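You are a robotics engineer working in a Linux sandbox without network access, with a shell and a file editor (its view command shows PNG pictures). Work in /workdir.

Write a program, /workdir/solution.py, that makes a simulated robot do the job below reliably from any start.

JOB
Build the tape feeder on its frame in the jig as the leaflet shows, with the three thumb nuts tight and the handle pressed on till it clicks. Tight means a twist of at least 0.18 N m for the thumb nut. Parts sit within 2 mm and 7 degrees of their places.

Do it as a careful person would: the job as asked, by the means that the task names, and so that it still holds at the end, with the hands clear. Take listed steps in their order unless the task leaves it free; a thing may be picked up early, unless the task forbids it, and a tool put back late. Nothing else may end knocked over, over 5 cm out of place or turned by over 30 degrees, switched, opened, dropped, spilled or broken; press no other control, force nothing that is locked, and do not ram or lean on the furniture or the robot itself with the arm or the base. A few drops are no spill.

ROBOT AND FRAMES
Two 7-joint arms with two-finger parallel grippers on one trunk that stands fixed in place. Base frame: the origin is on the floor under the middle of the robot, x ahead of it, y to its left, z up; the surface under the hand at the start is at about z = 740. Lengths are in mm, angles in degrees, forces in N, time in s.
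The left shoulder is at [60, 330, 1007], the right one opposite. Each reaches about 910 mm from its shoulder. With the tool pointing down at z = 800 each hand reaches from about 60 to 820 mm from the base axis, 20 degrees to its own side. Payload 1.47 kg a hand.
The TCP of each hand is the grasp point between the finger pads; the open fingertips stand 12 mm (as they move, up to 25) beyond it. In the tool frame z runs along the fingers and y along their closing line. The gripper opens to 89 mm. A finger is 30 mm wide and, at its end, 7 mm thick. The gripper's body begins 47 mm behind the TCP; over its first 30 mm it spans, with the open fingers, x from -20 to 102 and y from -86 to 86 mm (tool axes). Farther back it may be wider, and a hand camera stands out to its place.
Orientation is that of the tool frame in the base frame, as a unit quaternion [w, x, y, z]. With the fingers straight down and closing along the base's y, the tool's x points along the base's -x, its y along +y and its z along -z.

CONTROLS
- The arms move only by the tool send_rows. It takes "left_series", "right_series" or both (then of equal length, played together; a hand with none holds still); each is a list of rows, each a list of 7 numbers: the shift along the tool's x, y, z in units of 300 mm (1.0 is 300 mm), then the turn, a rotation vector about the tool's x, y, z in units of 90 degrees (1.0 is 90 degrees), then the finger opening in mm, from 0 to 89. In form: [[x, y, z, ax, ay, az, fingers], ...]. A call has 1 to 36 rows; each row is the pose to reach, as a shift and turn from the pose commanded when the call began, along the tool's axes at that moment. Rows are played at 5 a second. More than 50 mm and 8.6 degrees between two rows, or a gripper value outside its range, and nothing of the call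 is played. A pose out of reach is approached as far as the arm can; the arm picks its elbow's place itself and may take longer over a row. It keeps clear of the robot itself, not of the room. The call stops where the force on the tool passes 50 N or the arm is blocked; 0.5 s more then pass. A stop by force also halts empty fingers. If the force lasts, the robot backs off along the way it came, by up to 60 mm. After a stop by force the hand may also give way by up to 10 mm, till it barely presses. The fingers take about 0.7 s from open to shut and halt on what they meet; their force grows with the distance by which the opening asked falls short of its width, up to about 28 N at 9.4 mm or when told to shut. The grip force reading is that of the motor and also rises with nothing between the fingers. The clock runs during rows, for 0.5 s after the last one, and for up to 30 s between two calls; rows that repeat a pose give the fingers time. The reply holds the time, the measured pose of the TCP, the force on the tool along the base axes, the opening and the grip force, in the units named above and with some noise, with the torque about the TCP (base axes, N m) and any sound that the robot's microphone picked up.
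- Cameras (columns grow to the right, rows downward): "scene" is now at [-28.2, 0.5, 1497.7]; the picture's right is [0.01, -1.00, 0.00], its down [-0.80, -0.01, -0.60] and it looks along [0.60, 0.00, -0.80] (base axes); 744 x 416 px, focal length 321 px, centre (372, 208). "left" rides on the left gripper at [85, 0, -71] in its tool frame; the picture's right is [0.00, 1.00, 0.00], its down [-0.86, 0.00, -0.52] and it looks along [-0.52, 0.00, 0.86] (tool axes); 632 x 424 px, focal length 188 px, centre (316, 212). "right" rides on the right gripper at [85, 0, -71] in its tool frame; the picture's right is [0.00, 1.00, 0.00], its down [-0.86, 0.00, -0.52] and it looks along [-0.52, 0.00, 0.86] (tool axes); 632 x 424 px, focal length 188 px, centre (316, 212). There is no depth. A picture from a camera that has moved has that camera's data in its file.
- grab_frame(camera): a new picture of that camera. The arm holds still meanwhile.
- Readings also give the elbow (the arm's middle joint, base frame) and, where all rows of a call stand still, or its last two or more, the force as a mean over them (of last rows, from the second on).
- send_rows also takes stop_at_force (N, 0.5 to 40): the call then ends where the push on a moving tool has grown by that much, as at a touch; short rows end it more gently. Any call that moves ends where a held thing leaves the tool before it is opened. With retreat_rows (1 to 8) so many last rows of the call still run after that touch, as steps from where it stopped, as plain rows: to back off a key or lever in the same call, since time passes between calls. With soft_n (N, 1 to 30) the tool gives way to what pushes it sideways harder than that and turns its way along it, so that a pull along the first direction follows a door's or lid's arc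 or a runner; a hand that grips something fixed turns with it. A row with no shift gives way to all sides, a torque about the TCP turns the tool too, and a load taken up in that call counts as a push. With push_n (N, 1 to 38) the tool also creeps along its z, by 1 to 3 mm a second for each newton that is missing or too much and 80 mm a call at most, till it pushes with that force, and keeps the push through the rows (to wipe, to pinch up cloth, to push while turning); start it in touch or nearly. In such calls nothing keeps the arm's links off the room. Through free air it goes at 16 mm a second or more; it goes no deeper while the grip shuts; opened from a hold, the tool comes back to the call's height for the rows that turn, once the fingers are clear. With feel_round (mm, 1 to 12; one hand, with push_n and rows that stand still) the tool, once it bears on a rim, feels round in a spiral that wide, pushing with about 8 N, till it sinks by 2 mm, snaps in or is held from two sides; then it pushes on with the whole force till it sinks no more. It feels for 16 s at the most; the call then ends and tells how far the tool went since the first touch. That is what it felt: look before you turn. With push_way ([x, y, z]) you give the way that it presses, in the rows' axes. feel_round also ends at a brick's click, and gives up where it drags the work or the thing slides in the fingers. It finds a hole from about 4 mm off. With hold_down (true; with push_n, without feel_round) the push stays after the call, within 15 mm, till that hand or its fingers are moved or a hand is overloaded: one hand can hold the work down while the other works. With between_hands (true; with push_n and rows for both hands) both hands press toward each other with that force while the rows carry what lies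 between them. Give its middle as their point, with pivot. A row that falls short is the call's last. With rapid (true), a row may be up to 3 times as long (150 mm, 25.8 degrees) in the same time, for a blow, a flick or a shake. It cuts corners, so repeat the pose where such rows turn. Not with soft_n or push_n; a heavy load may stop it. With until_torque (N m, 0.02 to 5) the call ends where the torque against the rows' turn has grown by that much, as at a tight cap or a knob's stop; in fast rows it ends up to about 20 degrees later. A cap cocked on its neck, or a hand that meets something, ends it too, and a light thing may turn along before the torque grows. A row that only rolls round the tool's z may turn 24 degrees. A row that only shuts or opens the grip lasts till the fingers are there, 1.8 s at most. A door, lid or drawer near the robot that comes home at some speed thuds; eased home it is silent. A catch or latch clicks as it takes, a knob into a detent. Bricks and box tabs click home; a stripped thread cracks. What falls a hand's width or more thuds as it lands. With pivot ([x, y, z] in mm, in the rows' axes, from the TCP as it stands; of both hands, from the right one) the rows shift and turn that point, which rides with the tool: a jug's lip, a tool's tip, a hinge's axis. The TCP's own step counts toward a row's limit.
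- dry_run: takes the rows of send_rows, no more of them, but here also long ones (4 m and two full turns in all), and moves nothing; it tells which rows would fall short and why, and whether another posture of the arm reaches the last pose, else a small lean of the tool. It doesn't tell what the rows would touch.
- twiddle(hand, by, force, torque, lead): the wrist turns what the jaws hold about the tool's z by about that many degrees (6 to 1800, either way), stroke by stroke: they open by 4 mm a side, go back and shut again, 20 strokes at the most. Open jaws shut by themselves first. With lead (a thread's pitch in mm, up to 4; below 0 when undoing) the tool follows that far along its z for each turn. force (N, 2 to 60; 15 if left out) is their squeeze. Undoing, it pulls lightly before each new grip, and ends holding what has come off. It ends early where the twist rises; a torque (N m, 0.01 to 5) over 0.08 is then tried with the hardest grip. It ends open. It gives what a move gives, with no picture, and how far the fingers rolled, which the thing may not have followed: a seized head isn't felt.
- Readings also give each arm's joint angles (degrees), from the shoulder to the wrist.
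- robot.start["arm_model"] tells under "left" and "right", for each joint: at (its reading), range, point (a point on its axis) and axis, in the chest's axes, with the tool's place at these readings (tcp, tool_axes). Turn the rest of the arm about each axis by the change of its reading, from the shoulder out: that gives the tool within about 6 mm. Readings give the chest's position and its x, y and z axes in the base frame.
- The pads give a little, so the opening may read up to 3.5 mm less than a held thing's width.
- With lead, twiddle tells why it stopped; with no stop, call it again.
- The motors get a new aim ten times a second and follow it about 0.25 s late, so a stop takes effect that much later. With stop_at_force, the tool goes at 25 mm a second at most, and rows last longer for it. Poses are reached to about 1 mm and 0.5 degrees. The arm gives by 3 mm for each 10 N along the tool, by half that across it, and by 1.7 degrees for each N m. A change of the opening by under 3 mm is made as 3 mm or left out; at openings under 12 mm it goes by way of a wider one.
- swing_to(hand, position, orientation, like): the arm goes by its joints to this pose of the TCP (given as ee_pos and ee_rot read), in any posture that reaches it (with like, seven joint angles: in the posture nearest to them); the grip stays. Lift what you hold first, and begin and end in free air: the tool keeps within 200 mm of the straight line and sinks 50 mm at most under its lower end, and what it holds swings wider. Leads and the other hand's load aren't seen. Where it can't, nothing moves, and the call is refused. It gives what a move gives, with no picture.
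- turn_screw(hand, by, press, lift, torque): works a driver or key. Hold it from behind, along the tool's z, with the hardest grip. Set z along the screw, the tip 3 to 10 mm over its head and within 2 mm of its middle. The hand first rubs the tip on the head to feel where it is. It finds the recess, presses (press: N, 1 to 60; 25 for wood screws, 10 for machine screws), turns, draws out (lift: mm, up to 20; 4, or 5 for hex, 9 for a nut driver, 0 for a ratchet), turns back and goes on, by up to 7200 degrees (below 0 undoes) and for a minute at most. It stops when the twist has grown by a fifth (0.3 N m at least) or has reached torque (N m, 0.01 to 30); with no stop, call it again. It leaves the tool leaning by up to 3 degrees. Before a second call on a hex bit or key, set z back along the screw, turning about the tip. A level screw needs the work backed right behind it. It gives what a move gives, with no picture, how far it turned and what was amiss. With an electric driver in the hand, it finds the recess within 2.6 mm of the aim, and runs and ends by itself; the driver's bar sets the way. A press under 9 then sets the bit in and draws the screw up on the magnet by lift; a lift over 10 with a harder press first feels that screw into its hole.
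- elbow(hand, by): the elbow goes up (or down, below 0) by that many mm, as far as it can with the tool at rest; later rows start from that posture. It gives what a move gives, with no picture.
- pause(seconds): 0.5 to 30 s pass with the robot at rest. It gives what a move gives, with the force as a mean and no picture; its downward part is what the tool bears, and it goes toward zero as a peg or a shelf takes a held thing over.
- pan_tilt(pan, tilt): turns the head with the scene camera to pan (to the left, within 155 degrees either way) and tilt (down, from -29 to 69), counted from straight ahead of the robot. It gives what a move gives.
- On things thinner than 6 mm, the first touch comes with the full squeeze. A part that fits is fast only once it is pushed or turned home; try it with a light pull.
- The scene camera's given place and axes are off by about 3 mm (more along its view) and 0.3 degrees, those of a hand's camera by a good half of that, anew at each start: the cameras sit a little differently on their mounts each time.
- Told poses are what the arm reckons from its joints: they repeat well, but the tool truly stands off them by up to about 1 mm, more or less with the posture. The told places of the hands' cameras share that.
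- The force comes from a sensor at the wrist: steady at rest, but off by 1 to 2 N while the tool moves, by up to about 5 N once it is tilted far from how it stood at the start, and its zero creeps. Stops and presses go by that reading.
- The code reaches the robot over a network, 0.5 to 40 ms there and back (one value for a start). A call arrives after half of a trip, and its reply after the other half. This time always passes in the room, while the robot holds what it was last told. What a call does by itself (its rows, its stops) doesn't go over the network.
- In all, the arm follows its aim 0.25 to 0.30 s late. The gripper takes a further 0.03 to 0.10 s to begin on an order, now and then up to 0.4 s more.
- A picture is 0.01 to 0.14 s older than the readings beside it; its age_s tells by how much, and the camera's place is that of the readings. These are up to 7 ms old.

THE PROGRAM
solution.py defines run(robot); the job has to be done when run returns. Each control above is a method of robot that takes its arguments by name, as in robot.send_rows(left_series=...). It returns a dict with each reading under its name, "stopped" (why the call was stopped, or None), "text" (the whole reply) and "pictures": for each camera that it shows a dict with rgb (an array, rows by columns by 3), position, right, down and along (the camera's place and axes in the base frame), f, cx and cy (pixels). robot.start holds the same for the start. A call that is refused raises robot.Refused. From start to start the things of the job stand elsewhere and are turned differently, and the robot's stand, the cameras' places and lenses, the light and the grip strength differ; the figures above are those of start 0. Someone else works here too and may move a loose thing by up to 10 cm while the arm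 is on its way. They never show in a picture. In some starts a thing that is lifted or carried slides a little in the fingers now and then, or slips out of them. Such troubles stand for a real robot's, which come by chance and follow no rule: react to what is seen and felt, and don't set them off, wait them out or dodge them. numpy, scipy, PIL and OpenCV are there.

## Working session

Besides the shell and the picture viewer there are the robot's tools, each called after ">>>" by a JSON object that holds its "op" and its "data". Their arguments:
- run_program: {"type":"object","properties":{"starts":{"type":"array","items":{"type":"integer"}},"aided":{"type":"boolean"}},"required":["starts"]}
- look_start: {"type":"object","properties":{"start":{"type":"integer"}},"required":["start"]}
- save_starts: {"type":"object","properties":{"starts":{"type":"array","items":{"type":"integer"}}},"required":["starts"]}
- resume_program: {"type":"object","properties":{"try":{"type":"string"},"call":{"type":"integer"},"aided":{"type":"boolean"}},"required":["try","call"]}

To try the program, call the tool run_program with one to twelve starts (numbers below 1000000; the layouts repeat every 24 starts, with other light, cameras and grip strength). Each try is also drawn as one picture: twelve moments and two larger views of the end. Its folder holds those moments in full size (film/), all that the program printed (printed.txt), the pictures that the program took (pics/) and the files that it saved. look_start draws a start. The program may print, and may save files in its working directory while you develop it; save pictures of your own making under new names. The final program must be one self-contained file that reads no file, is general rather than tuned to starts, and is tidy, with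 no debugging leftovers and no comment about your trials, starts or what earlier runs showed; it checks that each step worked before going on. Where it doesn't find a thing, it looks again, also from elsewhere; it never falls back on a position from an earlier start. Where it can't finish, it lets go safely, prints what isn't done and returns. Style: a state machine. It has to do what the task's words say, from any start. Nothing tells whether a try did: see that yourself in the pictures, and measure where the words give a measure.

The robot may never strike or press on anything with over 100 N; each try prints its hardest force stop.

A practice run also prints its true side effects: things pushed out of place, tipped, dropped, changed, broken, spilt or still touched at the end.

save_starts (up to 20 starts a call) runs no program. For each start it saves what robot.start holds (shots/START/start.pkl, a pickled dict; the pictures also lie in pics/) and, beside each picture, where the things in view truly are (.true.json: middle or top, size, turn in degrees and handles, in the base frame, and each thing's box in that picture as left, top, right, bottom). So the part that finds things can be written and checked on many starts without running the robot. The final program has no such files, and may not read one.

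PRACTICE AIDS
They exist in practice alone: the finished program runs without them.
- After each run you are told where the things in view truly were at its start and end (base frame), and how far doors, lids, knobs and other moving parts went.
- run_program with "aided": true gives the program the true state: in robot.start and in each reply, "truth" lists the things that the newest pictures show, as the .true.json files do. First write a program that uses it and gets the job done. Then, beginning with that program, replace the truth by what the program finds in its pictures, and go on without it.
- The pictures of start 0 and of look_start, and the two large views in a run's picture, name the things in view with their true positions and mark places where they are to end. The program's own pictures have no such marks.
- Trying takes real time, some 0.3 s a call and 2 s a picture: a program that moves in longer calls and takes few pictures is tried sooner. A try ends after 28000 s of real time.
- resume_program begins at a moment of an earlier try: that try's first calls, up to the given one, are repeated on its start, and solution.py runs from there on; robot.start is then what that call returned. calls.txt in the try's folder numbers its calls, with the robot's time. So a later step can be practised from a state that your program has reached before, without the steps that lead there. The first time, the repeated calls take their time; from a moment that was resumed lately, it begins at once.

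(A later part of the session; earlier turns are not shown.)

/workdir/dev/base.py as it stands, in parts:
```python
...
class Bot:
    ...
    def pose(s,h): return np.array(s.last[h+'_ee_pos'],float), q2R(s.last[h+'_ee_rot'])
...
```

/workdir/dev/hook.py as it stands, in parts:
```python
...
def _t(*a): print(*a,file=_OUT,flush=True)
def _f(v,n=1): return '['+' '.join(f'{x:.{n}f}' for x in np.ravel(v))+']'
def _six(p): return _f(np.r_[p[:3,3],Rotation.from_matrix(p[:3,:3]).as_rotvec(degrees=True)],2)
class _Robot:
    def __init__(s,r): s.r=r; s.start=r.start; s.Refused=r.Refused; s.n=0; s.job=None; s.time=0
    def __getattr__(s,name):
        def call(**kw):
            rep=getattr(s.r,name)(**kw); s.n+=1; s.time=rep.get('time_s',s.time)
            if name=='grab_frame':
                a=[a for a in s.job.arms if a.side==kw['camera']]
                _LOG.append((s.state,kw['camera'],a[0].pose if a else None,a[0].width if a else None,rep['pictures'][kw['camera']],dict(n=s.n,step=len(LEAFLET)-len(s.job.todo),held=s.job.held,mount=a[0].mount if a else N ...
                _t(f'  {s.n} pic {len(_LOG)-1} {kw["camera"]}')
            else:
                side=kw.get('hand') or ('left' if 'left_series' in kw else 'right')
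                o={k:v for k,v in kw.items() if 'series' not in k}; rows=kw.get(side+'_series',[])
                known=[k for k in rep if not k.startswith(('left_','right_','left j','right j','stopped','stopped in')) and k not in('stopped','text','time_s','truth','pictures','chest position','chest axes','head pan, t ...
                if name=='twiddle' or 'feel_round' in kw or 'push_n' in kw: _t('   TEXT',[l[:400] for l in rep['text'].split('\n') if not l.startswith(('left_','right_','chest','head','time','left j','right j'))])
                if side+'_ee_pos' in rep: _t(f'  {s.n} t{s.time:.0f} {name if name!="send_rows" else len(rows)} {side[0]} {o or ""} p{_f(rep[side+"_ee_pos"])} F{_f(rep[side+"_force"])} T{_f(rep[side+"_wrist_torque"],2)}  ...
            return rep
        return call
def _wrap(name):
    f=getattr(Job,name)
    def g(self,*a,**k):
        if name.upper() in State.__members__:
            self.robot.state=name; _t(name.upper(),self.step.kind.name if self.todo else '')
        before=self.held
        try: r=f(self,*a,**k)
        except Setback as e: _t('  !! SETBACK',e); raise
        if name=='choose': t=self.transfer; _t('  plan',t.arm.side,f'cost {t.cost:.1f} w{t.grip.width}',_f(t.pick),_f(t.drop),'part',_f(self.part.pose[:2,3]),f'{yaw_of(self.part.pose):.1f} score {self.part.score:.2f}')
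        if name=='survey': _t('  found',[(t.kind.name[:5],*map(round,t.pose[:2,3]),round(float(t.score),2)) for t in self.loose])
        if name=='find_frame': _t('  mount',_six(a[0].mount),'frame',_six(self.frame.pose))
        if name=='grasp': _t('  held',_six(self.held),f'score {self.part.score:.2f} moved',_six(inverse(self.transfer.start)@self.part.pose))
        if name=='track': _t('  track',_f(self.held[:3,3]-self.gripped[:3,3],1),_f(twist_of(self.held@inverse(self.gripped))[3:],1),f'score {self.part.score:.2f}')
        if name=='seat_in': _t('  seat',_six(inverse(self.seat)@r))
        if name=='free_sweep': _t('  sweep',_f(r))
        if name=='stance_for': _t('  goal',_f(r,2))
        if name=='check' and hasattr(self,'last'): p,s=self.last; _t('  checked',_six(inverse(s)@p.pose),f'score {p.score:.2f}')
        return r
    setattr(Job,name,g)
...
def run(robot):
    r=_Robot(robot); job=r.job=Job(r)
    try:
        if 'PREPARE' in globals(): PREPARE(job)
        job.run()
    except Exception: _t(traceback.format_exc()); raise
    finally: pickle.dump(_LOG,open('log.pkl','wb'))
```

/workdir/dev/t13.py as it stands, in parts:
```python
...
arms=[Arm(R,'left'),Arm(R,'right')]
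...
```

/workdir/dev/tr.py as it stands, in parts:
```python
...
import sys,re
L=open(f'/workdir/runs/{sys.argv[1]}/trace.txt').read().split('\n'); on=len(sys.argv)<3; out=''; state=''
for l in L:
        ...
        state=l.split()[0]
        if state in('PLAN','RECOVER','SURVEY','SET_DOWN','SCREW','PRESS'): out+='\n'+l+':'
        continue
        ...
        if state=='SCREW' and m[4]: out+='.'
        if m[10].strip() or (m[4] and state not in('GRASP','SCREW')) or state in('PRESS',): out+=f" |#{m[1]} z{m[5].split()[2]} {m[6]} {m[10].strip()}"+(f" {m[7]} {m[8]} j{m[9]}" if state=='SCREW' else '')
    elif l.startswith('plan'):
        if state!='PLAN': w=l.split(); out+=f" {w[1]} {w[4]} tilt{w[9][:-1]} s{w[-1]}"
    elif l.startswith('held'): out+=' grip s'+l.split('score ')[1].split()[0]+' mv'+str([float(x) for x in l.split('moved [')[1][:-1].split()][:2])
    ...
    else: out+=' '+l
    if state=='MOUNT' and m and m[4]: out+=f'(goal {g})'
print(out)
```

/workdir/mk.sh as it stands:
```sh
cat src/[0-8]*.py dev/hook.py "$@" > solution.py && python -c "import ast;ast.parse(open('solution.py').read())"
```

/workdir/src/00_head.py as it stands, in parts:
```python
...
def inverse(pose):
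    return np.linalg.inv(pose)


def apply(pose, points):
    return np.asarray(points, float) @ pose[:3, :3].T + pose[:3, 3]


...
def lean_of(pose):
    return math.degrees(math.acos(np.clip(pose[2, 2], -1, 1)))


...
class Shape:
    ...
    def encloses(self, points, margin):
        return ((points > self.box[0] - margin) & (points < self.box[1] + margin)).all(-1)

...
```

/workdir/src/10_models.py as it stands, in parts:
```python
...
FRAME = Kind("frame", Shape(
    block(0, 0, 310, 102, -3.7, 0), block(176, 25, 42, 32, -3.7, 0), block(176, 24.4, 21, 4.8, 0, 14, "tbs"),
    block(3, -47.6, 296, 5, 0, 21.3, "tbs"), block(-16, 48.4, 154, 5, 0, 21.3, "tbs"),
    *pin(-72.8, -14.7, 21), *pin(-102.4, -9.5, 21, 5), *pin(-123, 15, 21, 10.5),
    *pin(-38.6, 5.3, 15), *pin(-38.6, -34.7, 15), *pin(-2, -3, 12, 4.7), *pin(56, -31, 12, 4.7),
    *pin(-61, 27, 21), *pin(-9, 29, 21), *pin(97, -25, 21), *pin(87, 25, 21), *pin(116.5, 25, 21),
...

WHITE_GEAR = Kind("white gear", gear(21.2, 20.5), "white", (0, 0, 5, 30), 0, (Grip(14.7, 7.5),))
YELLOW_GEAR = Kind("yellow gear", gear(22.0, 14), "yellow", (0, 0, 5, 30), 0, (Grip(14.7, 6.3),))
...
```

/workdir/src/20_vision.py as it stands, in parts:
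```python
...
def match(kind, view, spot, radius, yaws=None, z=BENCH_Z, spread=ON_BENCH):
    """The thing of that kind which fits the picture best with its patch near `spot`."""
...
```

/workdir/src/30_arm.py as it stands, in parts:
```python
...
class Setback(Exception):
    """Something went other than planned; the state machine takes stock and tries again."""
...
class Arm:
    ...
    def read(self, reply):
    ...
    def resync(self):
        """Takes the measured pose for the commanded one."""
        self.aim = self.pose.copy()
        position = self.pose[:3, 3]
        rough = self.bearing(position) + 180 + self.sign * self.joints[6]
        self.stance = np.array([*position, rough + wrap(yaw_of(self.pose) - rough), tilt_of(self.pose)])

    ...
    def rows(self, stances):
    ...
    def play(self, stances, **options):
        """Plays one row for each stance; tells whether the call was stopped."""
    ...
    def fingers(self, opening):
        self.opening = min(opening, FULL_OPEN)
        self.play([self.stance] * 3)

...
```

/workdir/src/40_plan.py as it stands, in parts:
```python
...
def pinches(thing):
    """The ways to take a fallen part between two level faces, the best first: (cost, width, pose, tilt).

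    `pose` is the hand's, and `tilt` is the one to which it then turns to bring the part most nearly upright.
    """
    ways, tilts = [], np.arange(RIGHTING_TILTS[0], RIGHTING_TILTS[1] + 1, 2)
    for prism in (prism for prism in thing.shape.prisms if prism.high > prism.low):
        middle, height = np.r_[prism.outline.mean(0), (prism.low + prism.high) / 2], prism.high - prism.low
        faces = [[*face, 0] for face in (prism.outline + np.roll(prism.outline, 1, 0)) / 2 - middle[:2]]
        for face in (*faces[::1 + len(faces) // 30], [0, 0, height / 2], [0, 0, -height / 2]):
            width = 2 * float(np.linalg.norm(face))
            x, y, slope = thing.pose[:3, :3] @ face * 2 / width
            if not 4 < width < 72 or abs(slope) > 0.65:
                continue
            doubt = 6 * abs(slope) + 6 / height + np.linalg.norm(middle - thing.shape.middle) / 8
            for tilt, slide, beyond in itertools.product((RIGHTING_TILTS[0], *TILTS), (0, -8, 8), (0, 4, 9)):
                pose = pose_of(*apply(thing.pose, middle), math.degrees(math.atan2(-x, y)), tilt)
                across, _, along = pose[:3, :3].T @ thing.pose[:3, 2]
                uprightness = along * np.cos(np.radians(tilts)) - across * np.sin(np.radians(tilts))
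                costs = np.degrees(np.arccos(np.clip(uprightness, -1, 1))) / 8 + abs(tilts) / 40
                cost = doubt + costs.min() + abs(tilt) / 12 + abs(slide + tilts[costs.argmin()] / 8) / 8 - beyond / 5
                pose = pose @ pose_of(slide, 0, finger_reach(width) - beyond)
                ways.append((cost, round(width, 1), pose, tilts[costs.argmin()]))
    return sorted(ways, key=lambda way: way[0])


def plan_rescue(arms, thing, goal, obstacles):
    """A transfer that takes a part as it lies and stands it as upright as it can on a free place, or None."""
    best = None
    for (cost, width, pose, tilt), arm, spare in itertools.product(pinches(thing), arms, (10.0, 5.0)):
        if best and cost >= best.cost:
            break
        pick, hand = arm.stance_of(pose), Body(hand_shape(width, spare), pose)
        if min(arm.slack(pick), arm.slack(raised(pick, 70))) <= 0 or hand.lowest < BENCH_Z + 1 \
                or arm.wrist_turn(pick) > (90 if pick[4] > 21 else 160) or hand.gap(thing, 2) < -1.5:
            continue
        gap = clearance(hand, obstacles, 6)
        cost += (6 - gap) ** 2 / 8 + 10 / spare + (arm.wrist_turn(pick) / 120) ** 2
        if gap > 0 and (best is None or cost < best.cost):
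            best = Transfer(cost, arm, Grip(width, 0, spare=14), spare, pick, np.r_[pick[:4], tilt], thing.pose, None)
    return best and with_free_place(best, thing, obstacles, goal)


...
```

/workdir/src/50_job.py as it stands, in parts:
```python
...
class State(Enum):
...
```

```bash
        """Makes sure, by a look, that the part is down on its seat."""
        arm, kind = self.arm, self.step.kind
        arm.move(raised(arm.stance, 26))
        arm.fingers(FULL_OPEN)
        view = arm.look()
        seat = self.seat_in(view, Thing(kind, self.seat))
        part, screens = Thing(kind, seat), [thing for thing in self.fitted if not thing.clear]
        part.score = refine(part, [view], (0.3, 0.3, 3, 1, 1, 2), screens=screens)
        if part.score < 0.75 * kind.least or not kind.alike(seat, part.pose, 3, 6):
            raise Setback(f"the {kind.name} is not seen on its seat")
        return self.accept()

    def accept(self):
        print(f"{self.step.kind.name} fitted")
        self.fitted.append(Thing(self.step.kind, self.seat))
        self.todo.pop(0)
        self.part = self.spot = None
        self.attempts, self.fastened = 0, False
        return State.PLAN

    # ---- setbacks and the end

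    def recover(self):
        """Tries again with a part that is still held, every other time by way of the bench; else seeks it."""
        if any(arm.frame is None for arm in self.arms):
            return State.ORIENT
        for arm in self.arms:
            arm.lift_elbow()
        if self.part is None:
            return State.PLAN
        arm = self.arm if self.transfer else self.arms[0]
        if self.held is not None and arm.width > self.held_width - 3:
            if self.attempts % 2:
                self.transfer = replace(self.transfer, drop=self.transfer.pick, goal=self.transfer.start)
            return State.CARRY
        self.held = None
        if self.spot is None:
            self.spot = arm.pose[:2, 3]
        if arm.opening == 0:
            arm.fingers(arm.width + 6)
        self.go(arm, raised(arm.stance, max(0, TRAVEL_Z - arm.stance[2])), TRAVEL_Z)
        return State.SEEK

    def leave(self):
        """Lays down what is still held, and takes both hands clear."""
        if self.held is not None:
            with suppress(Setback):
                self.go(self.arm, raised(self.transfer.pick, 20), self.transfer.pick[2] + CARRY_Z - BENCH_Z)
            self.arm.lower(100, 4, 2.8)
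            self.let_go()
        for arm in self.arms:
            if arm.opening == 0:
                arm.fingers(arm.width + 6)
            self.go(arm, arm.home, TRAVEL_Z)
        return State.END


def run(robot):
    Job(robot).run()
E
python - <<'E'
def sub(f,a,b):
    s=open(f).read(); assert s.count(a)>=1,(f,a); open(f,'w').write(s.replace(a,b))
sub('src/00_head.py','from functools import cache, cached_property','from functools import cache, cached_property, partial')
sub('src/20_vision.py','HUES = {','FAR_REACHES = (3, 3, 2, 2, 1.5, 1.5)             # how many pixels off an edge is sought, round by round\nHUES = {')
sub('src/25_fallen.py','reaches=(3, 3, 2, 2, 1.5, 1.5)','reaches=FAR_REACHES')
sub('src/40_plan.py','def plan_rescue(arms, thing, obstacles, near):','def plan_rescue(arms, thing, goal, obstacles):')
sub('src/40_plan.py','with_free_place(best, thing, obstacles, near)\n\n','with_free_place(best, thing, obstacles, goal)\n\n')
E
cat > dev/t13.py <<'E'
from lib import *
class R: start=pickle.load(open('shots/0/start.pkl','rb'))
arms=[Arm(R,'left'),Arm(R,'right')]
F,T=true_things(0); rng=np.random.default_rng(1)
for kind in KINDS.values():
  out=[]
  for lean,ax in ((0,0),(90,0),(90,90),(135,0),(180,0)):
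    if kind is COVER and lean: continue
    p=pose_of(450,330,0,rng.uniform(0,360),lean)@pose_of(0,0,0,ax)
    t=Thing(kind,p,True); p[2,3]=BENCH_Z-t.lowest
    t0=time.time(); r=plan_rescue(arms,t,F.pose,[F,Body(JIG,F.pose),*[o for o in T if o.kind is not kind]])
    out.append(f'{lean}/{ax}:'+(f'{r.arm.side[0]} w{r.grip.width:.0f} {r.pick[4]:.0f}>{r.drop[4]:.0f} left{lean_of(r.goal):.0f} fall{Body(t.shape,r.goal).lowest-BENCH_Z:.0f} {time.time()-t0:.0f}s' if r else 'NONE'))
  print(kind.name[:6],' | '.join(out))
E
python dev/t13.py
```

```text
white  0/0:l w15 -0>0 left0 fall0 1s | 90/0:l w42 -20>68 left2 fall7 0s | 90/90:l w42 -20>68 left2 fall7 0s | 135/0:l w42 -20>68 left47 fall0 0s | 180/0:l w42 -20>68 left92 fall0 0s
yellow 0/0:l w15 -0>0 left0 fall0 1s | 90/0:l w44 -20>68 left2 fall7 0s | 90/90:l w44 -20>68 left2 fall7 0s | 135/0:r w44 -20>68 left47 fall0 0s | 180/0:l w44 -0>68 left112 fall0 0s
sprock 0/0:l w46 -0>0 left0 fall0 1s | 90/0:r w46 -20>68 left2 fall4 0s | 90/90:l w46 -20>68 left2 fall4 0s | 135/0:l w46 -20>68 left47 fall0 0s | 180/0:l w46 -0>68 left112 fall0 0s
steppe 0/0:l w28 -0>0 left0 fall0 0s | 90/0:l w28 -20>68 left2 fall0 0s | 90/90:l w28 -20>68 left2 fall-0 0s | 135/0:l w10 -0>68 left74 fall15 0s | 180/0:l w28 -0>68 left112 fall0 0s
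guide  0/0:l w14 -0>0 left0 fall0 0s | 90/0:l w14 -0>68 left22 fall0 0s | 90/90:l w14 45>-20 left25 fall-0 0s | 135/0:l w14 -0>68 left67 fall-0 0s | 180/0:l w14 -0>68 left112 fall0 0s
peel w 0/0:l w36 -0>0 left0 fall0 1s | 90/0:r w36 -20>68 left2 fall1 0s | 90/90:l w36 -20>68 left2 fall1 0s | 135/0:l w36 -20>68 left47 fall0 0s | 180/0:l w36 -0>68 left112 fall-0 0s
pinch  0/0:l w22 -0>0 left0 fall0 0s | 90/0:l w22 -0>68 left22 fall0 0s | 90/90:l w22 -0>68 left22 fall0 0s | 135/0:l w22 -0>68 left67 fall0 0s | 180/0:l w22 -0>68 left112 fall0 0s
thumb  0/0:l w25 -0>0 left0 fall0 0s | 90/0:l w25 -0>68 left22 fall0 0s | 90/90:r w25 -20>68 left2 fall0 0s | 135/0:l w25 -0>68 left68 fall0 0s | 180/0:l w25 -0>68 left112 fall0 0s
handle 0/0:l w38 -0>0 left0 fall0 0s | 90/0:l w22 -20>68 left2 fall0 0s | 90/90:l w38 -0>68 left22 fall0 0s | 135/0:l w22 -20>68 left47 fall0 0s | 180/0:l w38 -0>68 left112 fall0 0s
latch  0/0:l w12 -0>0 left0 fall0 0s | 90/0:l w12 45>-20 left25 fall0 0s | 90/90:l w14 -0>0 left90 fall0 0s | 135/0:l w12 -0>68 left67 fall-0 0s | 180/0:l w12 -0>68 left112 fall0 0s
contro 0/0:l w26 -0>0 left0 fall0 0s | 90/0:l w14 -20>68 left2 fall1 0s | 90/90:l w70 -20>68 left2 fall8 0s | 135/0:l w40 -20>68 left47 fall0 0s | 180/0:l w14 -0>68 left112 fall0 0s
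side c 0/0:l w14 -0>0 left0 fall0 1s
```

```bash
cd /workdir; python - <<'E'
def sub(f,a,b):
    s=open(f).read(); assert s.count(a)>=1,(f,a); open(f,'w').write(s.replace(a,b))
P='src/40_plan.py'
sub(P,"costs = np.degrees(np.arccos(np.clip(uprightness, -1, 1))) / 8 + abs(tilts) / 40","costs = (np.degrees(np.arccos(np.clip(uprightness, -1, 1))) / 20) ** 1.6 + abs(tilts) / 60")
sub(P,"(6 - gap) ** 2 / 8 + 10 / spare","(6 - gap) ** 2 / 3 + 10 / spare")
H='dev/hook.py'
sub(H,"frame=s.job.frame.pose if s.job.frame else None)))","frame=s.job.frame.pose if s.job.frame else None,truth=rep.get('truth'),spot=s.job.spot,loose=[(t.kind.name,t.pose) for t in s.job.loose if t is not s.job.part])))\n                s.truth=rep.get('truth')")
sub(H,"        if name=='check' and hasattr(self,'last'): p,s=self.last; _t('  checked',_six(inverse(s)@p.pose),f'score {p.score:.2f}')\n","        if name=='check': _t('  checked',_six(inverse(self.fitted[-1].pose)@_LAST[0].pose),f'score {_LAST[1]:.2f}')\n")
sub(H,"except Setback as e: _t('  !! SETBACK',e); raise","except Setback as e:\n            if name.upper() in State.__members__: _t('  !! SETBACK',str(e)[:110],f'(last fit {_LAST[1]:.2f} z{_LAST[0].pose[2,3]:.1f})')\n            raise")
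sub(H,"def _wrap(name):","""_LAST=[None,0]; _refine=refine; _locate=locate; _JOB=[]
def refine(body,*a,**k):
    r=_refine(body,*a,**k); _LAST[:]=body,r; return r
def locate(kind,*a,**k):
    T=_locate(kind,*a,**k)
    _t('  located',' ; '.join(f'{_f(apply(t.pose,(t.shape.box[0]+t.shape.box[1])/2),0)} lean{lean_of(t.pose):.0f} s{t.score:.2f}' for t in T[:2]),_f(T[0].parts,2))
    tr=getattr(_JOB[0].robot,'truth',None)
    if tr:
        tr=[t for t in (tr['things'] if isinstance(tr,dict) else tr) if kind.name in t['name']]
        if tr: t=min(tr,key=lambda t:np.linalg.norm(np.array(t['centre'][:2])-T[0].pose[:2,3])); _t('  TRUE',_f(t['centre'],0),t.get('tilt'))
    return T
def _wrap(name):""")
sub(H,"job=r.job=Job(r)","job=r.job=Job(r); _JOB.append(job)")
sub(H,"s.job=None; s.time=0","s.job=None; s.time=0; s.truth=None")
T='dev/tr.py'
sub(T,"('PLAN','RECOVER','SURVEY','SET_DOWN','SCREW','PRESS')","('PLAN','RECOVER','SURVEY','SET_DOWN','SCREW','PRESS','SEEK','LEAVE')")
sub(T,"state=='MOUNT'","state=='INSERT'")
sub(T,'''out+=f" {w[1]} {w[4]} tilt{w[9][:-1]} s{w[-1]}"''','''out+=f" {w[1]} {w[4]} tilt{w[9][:-1]}>{w[14][:-1]} s{w[-1]}"''')
sub(T,"state not in('GRASP','SCREW'))","state not in('GRASP','SCREW','CARRY','SEEK','INSPECT','SURVEY','RECOVER','ORIENT','LEAVE'))")
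sub(T,"out=''; state=''","out=''; state=''; g=''")
E
cat > dev/drop.py <<'E'


def PREPARE(job):
    rng=np.random.default_rng(int(abs(job.arms[0].pose[0,3]*1000+job.robot.start['pictures']['scene']['f']*977))%100000); done=set(); play=Arm.play
    def p(arm,stances,**o):
        n=len(job.todo)
        if job.robot.state=='carry' and n not in done and len(stances)>5 and not o and arm is job.arm:
            done.add(n)
            near=[i for i,s in enumerate(stances) if i>1 and FRAME.shape.encloses(apply(inverse(job.frame.pose),[*s[:2],760]),8)]
            k=rng.choice(near[:-1]) if len(near)>2 and rng.random()<0.7 else rng.integers(2,len(stances)-1)
            st=list(stances[:k+1])+[stances[min(k+1,len(stances)-1)]]; rows=arm.rows(st)
            for r in rows[arm.side+'_series'][-3:]: r[6]=min(89.,arm.width+7)
            arm.read(job.robot.send_rows(**rows)); arm.resync(); arm.fingers(0)
            raise Setback('TEST DROP')
        return play(arm,stances,**o)
    Arm.play=p
E
cat > dev/sm.py <<'E'
"""short summary of runs: sm.py NNN"""
import sys,glob,re
for d in sorted(glob.glob(f'/workdir/runs/{sys.argv[1]}*')):
    out=''; st=''; part=''; last=None; t=0
    for l in open(d+'/trace.txt'):
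        l=l.rstrip()
        m=re.match(r'  \d+ t(\d+)',l)
        if m: t=m[1]; n=l.split()[0]
        if re.match('[A-Z_]+ ',l+' ') and not l.startswith(' '): st,_,part=l.partition(' ')
        add=''
        if 'SETBACK' in l: add=f'#{n} {st}!'+l.split('SETBACK')[1].replace(' did not get through: stopped in row','').replace('the ','')[:(60 if 'TEST' not in l else 10)]+(l[l.rfind('('):] if st in('CHECK','GRASP') else '')
        elif l.startswith('  located'): add=l[10:].split(' ; ')[0]+(' /'+l.split(' ; ')[1].split('] ')[1].split(' [')[0] if len(sys.argv)>2 else '')
        elif l.startswith('  TRUE'): add=l.strip()
        elif l.startswith('SURVEY') and part!='white gear' or l.startswith('SET_DOWN'): add=st
        elif l.startswith('  plan') and st=='SEEK': w=l.split(); add=f'{w[4]} {w[9][:-1]}>{w[14][:-1]}'
        elif l.startswith(('Traceback','  File')) or 'Error' in l: add=l
        if add:
            if part!=last: out+=f'\n  {part}:'; last=part
            out+=' '+add
    P=open(d+'/printed.txt').read().strip().split('\n')
    print(d.split('/')[-1],f't{t}',P[-1][:60],out)
E
python dev/t13.py | cut -c1-200 | head -4; sh mk.sh
```

```text
white  0/0:l w15 -0>0 left0 fall0 1s | 90/0:l w42 -0>68 left22 fall0 0s | 90/90:l w15 -0>68 left22 fall0 0s | 135/0:l w42 -20>68 left47 fall0 0s | 180/0:l w42 -20>68 left92 fall0 0s
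yellow 0/0:l w15 -0>0 left0 fall0 1s | 90/0:l w44 -0>68 left22 fall0 0s | 90/90:l w44 -0>68 left22 fall0 0s | 135/0:r w44 -20>68 left47 fall0 0s | 180/0:l w44 -20>68 left92 fall0 0s
sprock 0/0:l w46 -0>0 left0 fall0 1s | 90/0:r w46 -20>68 left2 fall4 0s | 90/90:l w46 -0>68 left22 fall0 0s | 135/0:l w46 -20>68 left47 fall0 0s | 180/0:l w46 -0>68 left112 fall0 0s
steppe 0/0:l w28 -0>0 left0 fall0 0s | 90/0:l w28 -0>68 left22 fall0 0s | 90/90:l w28 -0>68 left22 fall0 0s | 135/0:l w10 -0>68 left74 fall15 0s | 180/0:l w28 -20>68 left92 fall-0 0s
```

>>> {"op": "run_program", "data": {"starts": [49,55,56,59,62,64]}}

```text
start 49: the program crashed; ended at 427 s after 296 calls; force stops 0; side effects: none; picture: runs/020_start49/film.png
truly, at the start (base frame, mm): white gear middle [480.0, 196.0, 751.0], turned -111.0 degrees; yellow gear middle [751.0, 309.0, 747.0], turned -25.0 degrees; sprocket wheel middle [777.0, 184.0, 745.0], turned -163.0 degrees; stepper drive middle [645.0, 233.0, 751.0], turned -84.0 degrees; feeder control card middle [646.0, 313.0, 746.0], turned -174.0 degrees; guide roller middle [807.0, 339.0, 750.0], turned -27.0 degrees; guide roller middle [584.0, 170.0, 750.0], turned -8.0 degrees; pinch wheel middle [660.0, -366.0, 749.0], turned 46.0 degrees; latch lever middle [687.0, -519.0, 749.0], turned -143.0 degrees; feeder side cover middle [813.0, -39.0, 748.0], turned 92.0 degrees; thumb nut middle [707.0, 11.0, 747.0], turned -163.0 degrees; thumb nut middle [507.0, -166.0, 747.0], turned -25.0 degrees; thumb nut middle [395.0, -331.0, 747.0], turned 57.0 degrees; feeder handle middle [713.0, -68.0, 753.0], turned 66.0 degrees; feeder frame middle [626.0, -52.0, 766.0], turned -90.0 degrees
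truly, at the end (base frame, mm): white gear middle [611.0, 42.0, 762.0], turned -107.0 degrees; yellow gear middle [616.0, 72.0, 764.0], turned -54.0 degrees; sprocket wheel middle [641.0, 92.0, 768.0], turned -163.0 degrees; stepper drive middle [611.0, 14.0, 763.0], turned -90.0 degrees; feeder control card middle [609.0, -59.0, 763.0], turned -90.0 degrees; guide roller middle [655.0, -22.0, 762.0], turned -28.0 degrees; guide roller middle [652.0, 30.0, 762.0], turned -8.0 degrees; peel wheel middle [651.0, -118.0, 761.0], turned -74.0 degrees; pinch wheel middle [651.0, -148.0, 761.0], turned 48.0 degrees; latch lever middle [601.0, -165.0, 761.0], turned -90.0 degrees; feeder side cover middle [451.0, 30.0, 748.0], turned 92.0 degrees; thumb nut middle [707.0, 11.0, 747.0], turned -163.0 degrees; thumb nut middle [507.0, -166.0, 747.0], turned -25.0 degrees; thumb nut middle [395.0, -331.0, 747.0], turned 57.0 degrees; feeder handle middle [713.0, -68.0, 753.0], turned 66.0 degrees; feeder frame middle [626.0, -52.0, 766.0], turned -90.0 degrees
white gear fitted
GRASP: the yellow gear is not between the fingers
yellow gear fitted
sprocket wheel fitted
stepper drive fitted
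control card fitted
guide roller fitted
guide roller fitted
latch lever fitted
pinch wheel fitted
peel wheel fitted
Traceback (most recent call last):
  File "solution.py", line 1618, in run
    job.run()
    ~~~~~~~^^
  File "solution.py", line 1088, in run
    state = getattr(self, state.name.lower())()
  File "solution.py", line 1598, in g
    try: r=f(self,*a,**k)
           ~^^^^^^^^^^^^^
  File "solution.py", line 1261, in seek
    thing = locate(kind, views, self.obstacles(), Grid.cells[near], guesses)[0]
            ~~~~~~^^^^^^^^^^^^^^^^^^^^^^^^^^^^^^^^^^^^^^^^^^^^^^^^^^^^^^^^^^
  File "solution.py", line 1585, in locate
    T=_locate(kind,*a,**k)
  File "solution.py", line 721, in locate
    for pose in (*guesses, *likely_poses(kind, clues, cells)):
                            ~~~~~~~~~~~~^^^^^^^^^^^^^^^^^^^^
  File "solution.py", line 697, in likely_poses
    merits = rate(clues, shown, middles, turns)
  File "solution.py", line 674, in rate
    merits[shows] += clue.merits(middles[shows], turns[shows])
                     ~~~~~~~~~~~^^^^^^^^^^^^^^^^^^^^^^^^^^^^^^
  File "solution.py", line 657, in merits
    sights, aspects = shape.aspects
                      ^^^^^^^^^^^^^
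  File "solution.py", line 157, in aspects
    return sights, np.array([edges[np.linspace(0, len(edges) - 1, 56).astype(int)] for edges in seen])
                             ~~~~~^^^^^^^^^^^^^^^^^^^^^^^^^^^^^^^^^^^^^^^^^^^^^^^^
IndexError: index 0 is out of bounds for axis 0 with size 0

start 55: the program crashed; ended at 375 s after 272 calls; force stops 0; side effects: none; picture: runs/020_start55/film.png
truly, at the start (base frame, mm): white gear middle [446.0, 313.0, 751.0], turned 126.0 degrees; yellow gear middle [371.0, 47.0, 747.0], turned -24.0 degrees; sprocket wheel middle [580.0, 280.0, 745.0], turned -78.0 degrees; stepper drive middle [684.0, 337.0, 751.0], turned 27.0 degrees; feeder control card middle [800.0, 374.0, 746.0], turned -60.0 degrees; guide roller middle [414.0, 400.0, 750.0], turned -19.0 degrees; guide roller middle [498.0, 427.0, 750.0], turned 96.0 degrees; peel wheel middle [766.0, -337.0, 749.0], turned -31.0 degrees; pinch wheel middle [447.0, -58.0, 749.0], turned -106.0 degrees; latch lever middle [497.0, -401.0, 749.0], turned -25.0 degrees; feeder side cover middle [722.0, 16.0, 748.0], turned 95.0 degrees; thumb nut middle [858.0, -233.0, 747.0], turned 84.0 degrees; thumb nut middle [646.0, -239.0, 747.0], turned 161.0 degrees; thumb nut middle [868.0, -341.0, 747.0], turned 134.0 degrees; feeder handle middle [606.0, -369.0, 753.0], turned 4.0 degrees; feeder frame middle [576.0, -2.0, 766.0], turned -90.0 degrees
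truly, at the end (base frame, mm): white gear middle [561.0, 91.0, 762.0], turned 125.0 degrees; yellow gear middle [566.0, 121.0, 764.0], turned -24.0 degrees; sprocket wheel middle [591.0, 142.0, 768.0], turned -78.0 degrees; stepper drive middle [561.0, 64.0, 763.0], turned -90.0 degrees; feeder control card middle [559.0, -8.0, 763.0], turned -90.0 degrees; guide roller middle [603.0, 79.0, 762.0], turned -14.0 degrees; guide roller middle [605.0, 27.0, 762.0], turned 87.0 degrees; peel wheel middle [601.0, -68.0, 761.0], turned -1.0 degrees; pinch wheel middle [600.0, -98.0, 761.0], turned -101.0 degrees; latch lever middle [551.0, -115.0, 761.0], turned -90.0 degrees; feeder side cover middle [682.0, -130.0, 757.0], turned 92.0 degrees; thumb nut middle [858.0, -233.0, 747.0], turned 84.0 degrees; thumb nut middle [650.0, -241.0, 748.0], turned 172.0 degrees; thumb nut middle [868.0, -341.0, 747.0], turned 134.0 degrees; feeder handle middle [606.0, -369.0, 753.0], turned 4.0 degrees; feeder frame middle [576.0, -2.0, 766.0], turned -90.0 degrees
white gear fitted
yellow gear fitted
sprocket wheel fitted
stepper drive fitted
control card fitted
guide roller fitted
guide roller fitted
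latch lever fitted
pinch wheel fitted
peel wheel fitted
CARRY: the right arm did not get through: stopped in row 13 (right hand): the held thing left the tool; the commanded pose is now the measured one
Traceback (most recent call last):
  File "solution.py", line 1618, in run
    job.run()
    ~~~~~~~^^
  File "solution.py", line 1088, in run
    state = getattr(self, state.name.lower())()
  File "solution.py", line 1598, in g
    try: r=f(self,*a,**k)
           ~^^^^^^^^^^^^^
  File "solution.py", line 1261, in seek
    thing = locate(kind, views, self.obstacles(), Grid.cells[near], guesses)[0]
            ~~~~~~^^^^^^^^^^^^^^^^^^^^^^^^^^^^^^^^^^^^^^^^^^^^^^^^^^^^^^^^^^
  File "solution.py", line 1585, in locate
    T=_locate(kind,*a,**k)
  File "solution.py", line 721, in locate
    for pose in (*guesses, *likely_poses(kind, clues, cells)):
                            ~~~~~~~~~~~~^^^^^^^^^^^^^^^^^^^^
  File "solution.py", line 697, in likely_poses
    merits = rate(clues, shown, middles, turns)
  File "solution.py", line 674, in rate
    merits[shows] += clue.merits(middles[shows], turns[shows])
                     ~~~~~~~~~~~^^^^^^^^^^^^^^^^^^^^^^^^^^^^^^
  File "solution.py", line 657, in merits
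    sights, aspects = shape.aspects
                      ^^^^^^^^^^^^^
  File "solution.py", line 157, in aspects
    return sights, np.array([edges[np.linspace(0, len(edges) - 1, 56).astype(int)] for edges in seen])
                             ~~~~~^^^^^^^^^^^^^^^^^^^^^^^^^^^^^^^^^^^^^^^^^^^^^^^^
IndexError: index 0 is out of bounds for axis 0 with size 0

start 56: the program ran to its end; ended at 889 s after 586 calls; force stops 0; side effects: none; picture: runs/020_start56/film.png
truly, at the start (base frame, mm): white gear middle [408.0, 72.0, 751.0], turned 9.0 degrees; yellow gear middle [831.0, 232.0, 747.0], turned -105.0 degrees; sprocket wheel middle [908.0, 218.0, 745.0], turned 179.0 degrees; stepper drive middle [318.0, 198.0, 751.0], turned -179.0 degrees; feeder control card middle [670.0, 258.0, 746.0], turned -3.0 degrees; guide roller middle [740.0, 314.0, 750.0], turned -4.0 degrees; guide roller middle [442.0, 241.0, 750.0], turned 21.0 degrees; peel wheel middle [423.0, -29.0, 749.0], turned -113.0 degrees; pinch wheel middle [730.0, -237.0, 749.0], turned 147.0 degrees; latch lever middle [556.0, -244.0, 749.0], turned -116.0 degrees; feeder side cover middle [710.0, 45.0, 748.0], turned -83.0 degrees; thumb nut middle [493.0, -316.0, 747.0], turned -65.0 degrees; thumb nut middle [707.0, -379.0, 747.0], turned 43.0 degrees; thumb nut middle [648.0, -377.0, 747.0], turned 102.0 degrees; feeder handle middle [660.0, -243.0, 753.0], turned 11.0 degrees; feeder frame middle [576.0, -2.0, 766.0], turned -90.0 degrees
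truly, at the end (base frame, mm): white gear middle [561.0, 91.0, 762.0], turned 14.0 degrees; yellow gear middle [566.0, 121.0, 764.0], turned -123.0 degrees; sprocket wheel middle [591.0, 142.0, 768.0], turned -169.0 degrees; stepper drive middle [561.0, 64.0, 763.0], turned -90.0 degrees; feeder control card middle [559.0, -8.0, 763.0], turned -89.0 degrees; guide roller middle [605.0, 28.0, 762.0], turned 4.0 degrees; guide roller middle [603.0, 80.0, 762.0], turned 17.0 degrees; peel wheel middle [601.0, -68.0, 761.0], turned -109.0 degrees; pinch wheel middle [601.0, -98.0, 761.0], turned 157.0 degrees; latch lever middle [552.0, -115.0, 761.0], turned -90.0 degrees; feeder side cover middle [577.0, 18.0, 782.0], turned -90.0 degrees; thumb nut middle [577.0, -124.0, 784.0], turned -83.0 degrees; thumb nut middle [544.0, 159.0, 784.0], turned 30.0 degrees; thumb nut middle [608.0, -20.0, 784.0], turned 97.0 degrees; feeder handle middle [602.0, -157.0, 765.0], turned 90.0 degrees
white gear fitted
yellow gear fitted
sprocket wheel fitted
stepper drive fitted
control card fitted
guide roller fitted
CARRY: the left arm did not get through: stopped in row 7 (left hand): the held thing left the tool; the commanded pose is now the measured one
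CARRY: the left arm did not get through: stopped in row 12 (left hand): the held thing left the tool; the commanded pose is now the measured one
guide roller fitted
latch lever fitted
pinch wheel fitted
peel wheel fitted
side cover fitted
thumb nut fitted
thumb nut fitted
thumb nut fitted
handle fitted
done

start 59: the program ran to its end; ended at 1274 s after 944 calls; force stops 0; side effects: none; picture: runs/020_start59/film.png
truly, at the start (base frame, mm): white gear middle [460.0, 100.0, 751.0], turned -93.0 degrees; sprocket wheel middle [633.0, 347.0, 745.0], turned 169.0 degrees; stepper drive middle [776.0, 348.0, 751.0], turned 167.0 degrees; feeder control card middle [431.0, 359.0, 746.0], turned 0.0 degrees; guide roller middle [832.0, 224.0, 750.0], turned -162.0 degrees; guide roller middle [671.0, 278.0, 750.0], turned -80.0 degrees; peel wheel middle [520.0, -15.0, 749.0], turned 87.0 degrees; pinch wheel middle [695.0, -324.0, 749.0], turned -47.0 degrees; latch lever middle [731.0, -216.0, 749.0], turned 150.0 degrees; feeder side cover middle [781.0, 13.0, 748.0], turned -96.0 degrees; thumb nut middle [825.0, -197.0, 747.0], turned 106.0 degrees; thumb nut middle [563.0, -216.0, 747.0], turned 28.0 degrees; thumb nut middle [607.0, -270.0, 747.0], turned -176.0 degrees; feeder handle middle [753.0, -389.0, 753.0], turned -149.0 degrees; feeder frame middle [626.0, 48.0, 766.0], turned -90.0 degrees
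truly, at the end (base frame, mm): white gear middle [611.0, 142.0, 762.0], turned -83.0 degrees; yellow gear middle [616.0, 171.0, 764.0], turned -159.0 degrees; sprocket wheel middle [641.0, 192.0, 768.0], turned 168.0 degrees; stepper drive middle [611.0, 114.0, 763.0], turned -90.0 degrees; feeder control card middle [609.0, 42.0, 763.0], turned -90.0 degrees; guide roller middle [653.0, 130.0, 762.0], turned -72.0 degrees; peel wheel middle [651.0, -18.0, 761.0], turned 89.0 degrees; pinch wheel middle [651.0, -48.0, 761.0], turned -47.0 degrees; latch lever middle [601.0, -65.0, 761.0], turned -90.0 degrees; feeder side cover middle [626.0, 68.0, 782.0], turned -90.0 degrees; thumb nut middle [627.0, -74.0, 784.0], turned 89.0 degrees; thumb nut middle [594.0, 210.0, 784.0], turned 5.0 degrees; thumb nut middle [658.0, 30.0, 784.0], turned 168.0 degrees; feeder handle middle [642.0, -309.0, 753.0], turned 72.0 degrees
white gear fitted
yellow gear fitted
sprocket wheel fitted
stepper drive fitted
INSERT: the control card has slipped out
control card fitted
guide roller fitted
guide roller fitted
latch lever fitted
pinch wheel fitted
peel wheel fitted
side cover fitted
thumb nut fitted
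thumb nut fitted
thumb nut fitted
CARRY: the right arm did not get through: stopped in row 12 (right hand): the held thing left the tool; the commanded pose is now the measured one
CARRY: the right arm did not get through: stopped in row 9 (right hand): the held thing left the tool; the commanded pose is now the measured one
INSERT: the handle does not go down on its seat
INSERT: the handle does not go down on its seat
INSERT: the handle does not go down on its seat
INSERT: the handle does not go down on its seat
INSERT: the handle does not go down on its seat
INSERT: the handle does not go down on its seat
INSERT: the handle does not go down on its seat
INSERT: the handle does not go down on its seat
INSERT: the handle does not go down on its seat
INSERT: the handle does not go down on its seat
not done: handle

start 62: the program ran to its end; ended at 669 s after 444 calls; force stops 0; side effects: none; picture: runs/020_start62/film.png
truly, at the start (base frame, mm): white gear middle [478.0, 48.0, 751.0], turned 60.0 degrees; yellow gear middle [647.0, 457.0, 747.0], turned -78.0 degrees; sprocket wheel middle [385.0, 288.0, 745.0], turned -33.0 degrees; stepper drive middle [806.0, 426.0, 751.0], turned 58.0 degrees; feeder control card middle [627.0, 581.0, 746.0], turned -64.0 degrees; guide roller middle [631.0, 337.0, 750.0], turned -20.0 degrees; guide roller middle [781.0, 300.0, 750.0], turned -108.0 degrees; peel wheel middle [442.0, -224.0, 749.0], turned 9.0 degrees; pinch wheel middle [745.0, -137.0, 749.0], turned -29.0 degrees; latch lever middle [459.0, -63.0, 749.0], turned -93.0 degrees; feeder side cover middle [710.0, 116.0, 748.0], turned -93.0 degrees; thumb nut middle [636.0, -210.0, 747.0], turned 157.0 degrees; thumb nut middle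 [591.0, -290.0, 747.0], turned -61.0 degrees; thumb nut middle [565.0, -158.0, 747.0], turned -7.0 degrees; feeder handle middle [913.0, -221.0, 753.0], turned -41.0 degrees; feeder frame middle [576.0, 98.0, 766.0], turned -90.0 degrees
truly, at the end (base frame, mm): white gear middle [561.0, 192.0, 762.0], turned 64.0 degrees; yellow gear middle [567.0, 221.0, 764.0], turned -127.0 degrees; sprocket wheel middle [591.0, 242.0, 768.0], turned -33.0 degrees; stepper drive middle [666.0, 288.0, 751.0], turned -107.0 degrees; feeder control card middle [627.0, 581.0, 746.0], turned -64.0 degrees; guide roller middle [631.0, 337.0, 750.0], turned -20.0 degrees; peel wheel middle [442.0, -224.0, 749.0], turned 9.0 degrees; pinch wheel middle [745.0, -137.0, 749.0], turned -29.0 degrees; latch lever middle [459.0, -63.0, 749.0], turned -93.0 degrees; feeder side cover middle [710.0, 115.0, 748.0], turned -93.0 degrees; thumb nut middle [636.0, -210.0, 747.0], turned 157.0 degrees; thumb nut middle [591.0, -290.0, 747.0], turned -61.0 degrees; thumb nut middle [565.0, -158.0, 747.0], turned -7.0 degrees; feeder handle middle [913.0, -221.0, 753.0], turned -41.0 degrees
white gear fitted
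yellow gear fitted
sprocket wheel fitted
CARRY: the left arm did not get through: stopped in row 6 (left hand): the held thing left the tool; the commanded pose is now the measured one
SEEK: there is no way to take the stepper drive
SEEK: there is no way to take the stepper drive
GRASP: the stepper drive is not between the fingers
GRASP: the stepper drive is not between the fingers
not done: stepper drive, control card, guide roller, guide roller, latch lever, pinch wheel, peel wheel, side cover, thumb nut, thumb nut, thumb nut, handle

start 64: the program ran to its end; ended at 1070 s after 722 calls; force stops 0; side effects: none; picture: runs/020_start64/film.png
truly, at the start (base frame, mm): white gear middle [460.0, 174.0, 751.0], turned 87.0 degrees; yellow gear middle [542.0, 440.0, 747.0], turned -152.0 degrees; sprocket wheel middle [534.0, 277.0, 745.0], turned 95.0 degrees; stepper drive middle [376.0, 274.0, 751.0], turned 172.0 degrees; feeder control card middle [748.0, 299.0, 746.0], turned 65.0 degrees; guide roller middle [542.0, 362.0, 750.0], turned -7.0 degrees; guide roller middle [886.0, 392.0, 750.0], turned 116.0 degrees; peel wheel middle [436.0, -365.0, 749.0], turned 109.0 degrees; pinch wheel middle [594.0, -289.0, 749.0], turned 170.0 degrees; latch lever middle [762.0, -388.0, 749.0], turned 141.0 degrees; feeder side cover middle [708.0, -42.0, 748.0], turned 91.0 degrees; thumb nut middle [589.0, -351.0, 747.0], turned 124.0 degrees; thumb nut middle [495.0, -63.0, 747.0], turned -16.0 degrees; thumb nut middle [463.0, -140.0, 747.0], turned 146.0 degrees; feeder handle middle [844.0, -287.0, 753.0], turned 72.0 degrees; feeder frame middle [576.0, -2.0, 766.0], turned -90.0 degrees
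truly, at the end (base frame, mm): white gear middle [561.0, 92.0, 762.0], turned 88.0 degrees; yellow gear middle [566.0, 121.0, 764.0], turned 161.0 degrees; sprocket wheel middle [590.0, 142.0, 768.0], turned 95.0 degrees; stepper drive middle [561.0, 64.0, 763.0], turned -90.0 degrees; feeder control card middle [559.0, -8.0, 763.0], turned -90.0 degrees; guide roller middle [603.0, 80.0, 762.0], turned -5.0 degrees; peel wheel middle [601.0, -68.0, 761.0], turned 151.0 degrees; pinch wheel middle [601.0, -98.0, 761.0], turned 174.0 degrees; latch lever middle [551.0, -116.0, 761.0], turned -90.0 degrees; feeder side cover middle [575.0, 18.0, 782.0], turned -90.0 degrees; thumb nut middle [608.0, -20.0, 784.0], turned 118.0 degrees; thumb nut middle [577.0, -124.0, 784.0], turned -22.0 degrees; thumb nut middle [544.0, 159.0, 784.0], turned 129.0 degrees; feeder handle middle [602.0, -157.0, 765.0], turned 90.0 degrees
white gear fitted
yellow gear fitted
sprocket wheel fitted
INSERT: the stepper drive does not go down on its seat
INSERT: the stepper drive does not go down on its seat
INSERT: the stepper drive does not go down on its seat
INSERT: the stepper drive does not go down on its seat
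stepper drive fitted
control card fitted
guide roller fitted
guide roller fitted
GRASP: the fingers missed the latch lever
latch lever fitted
pinch wheel fitted
peel wheel fitted
side cover fitted
thumb nut fitted
thumb nut fitted
thumb nut fitted
handle fitted
done
```

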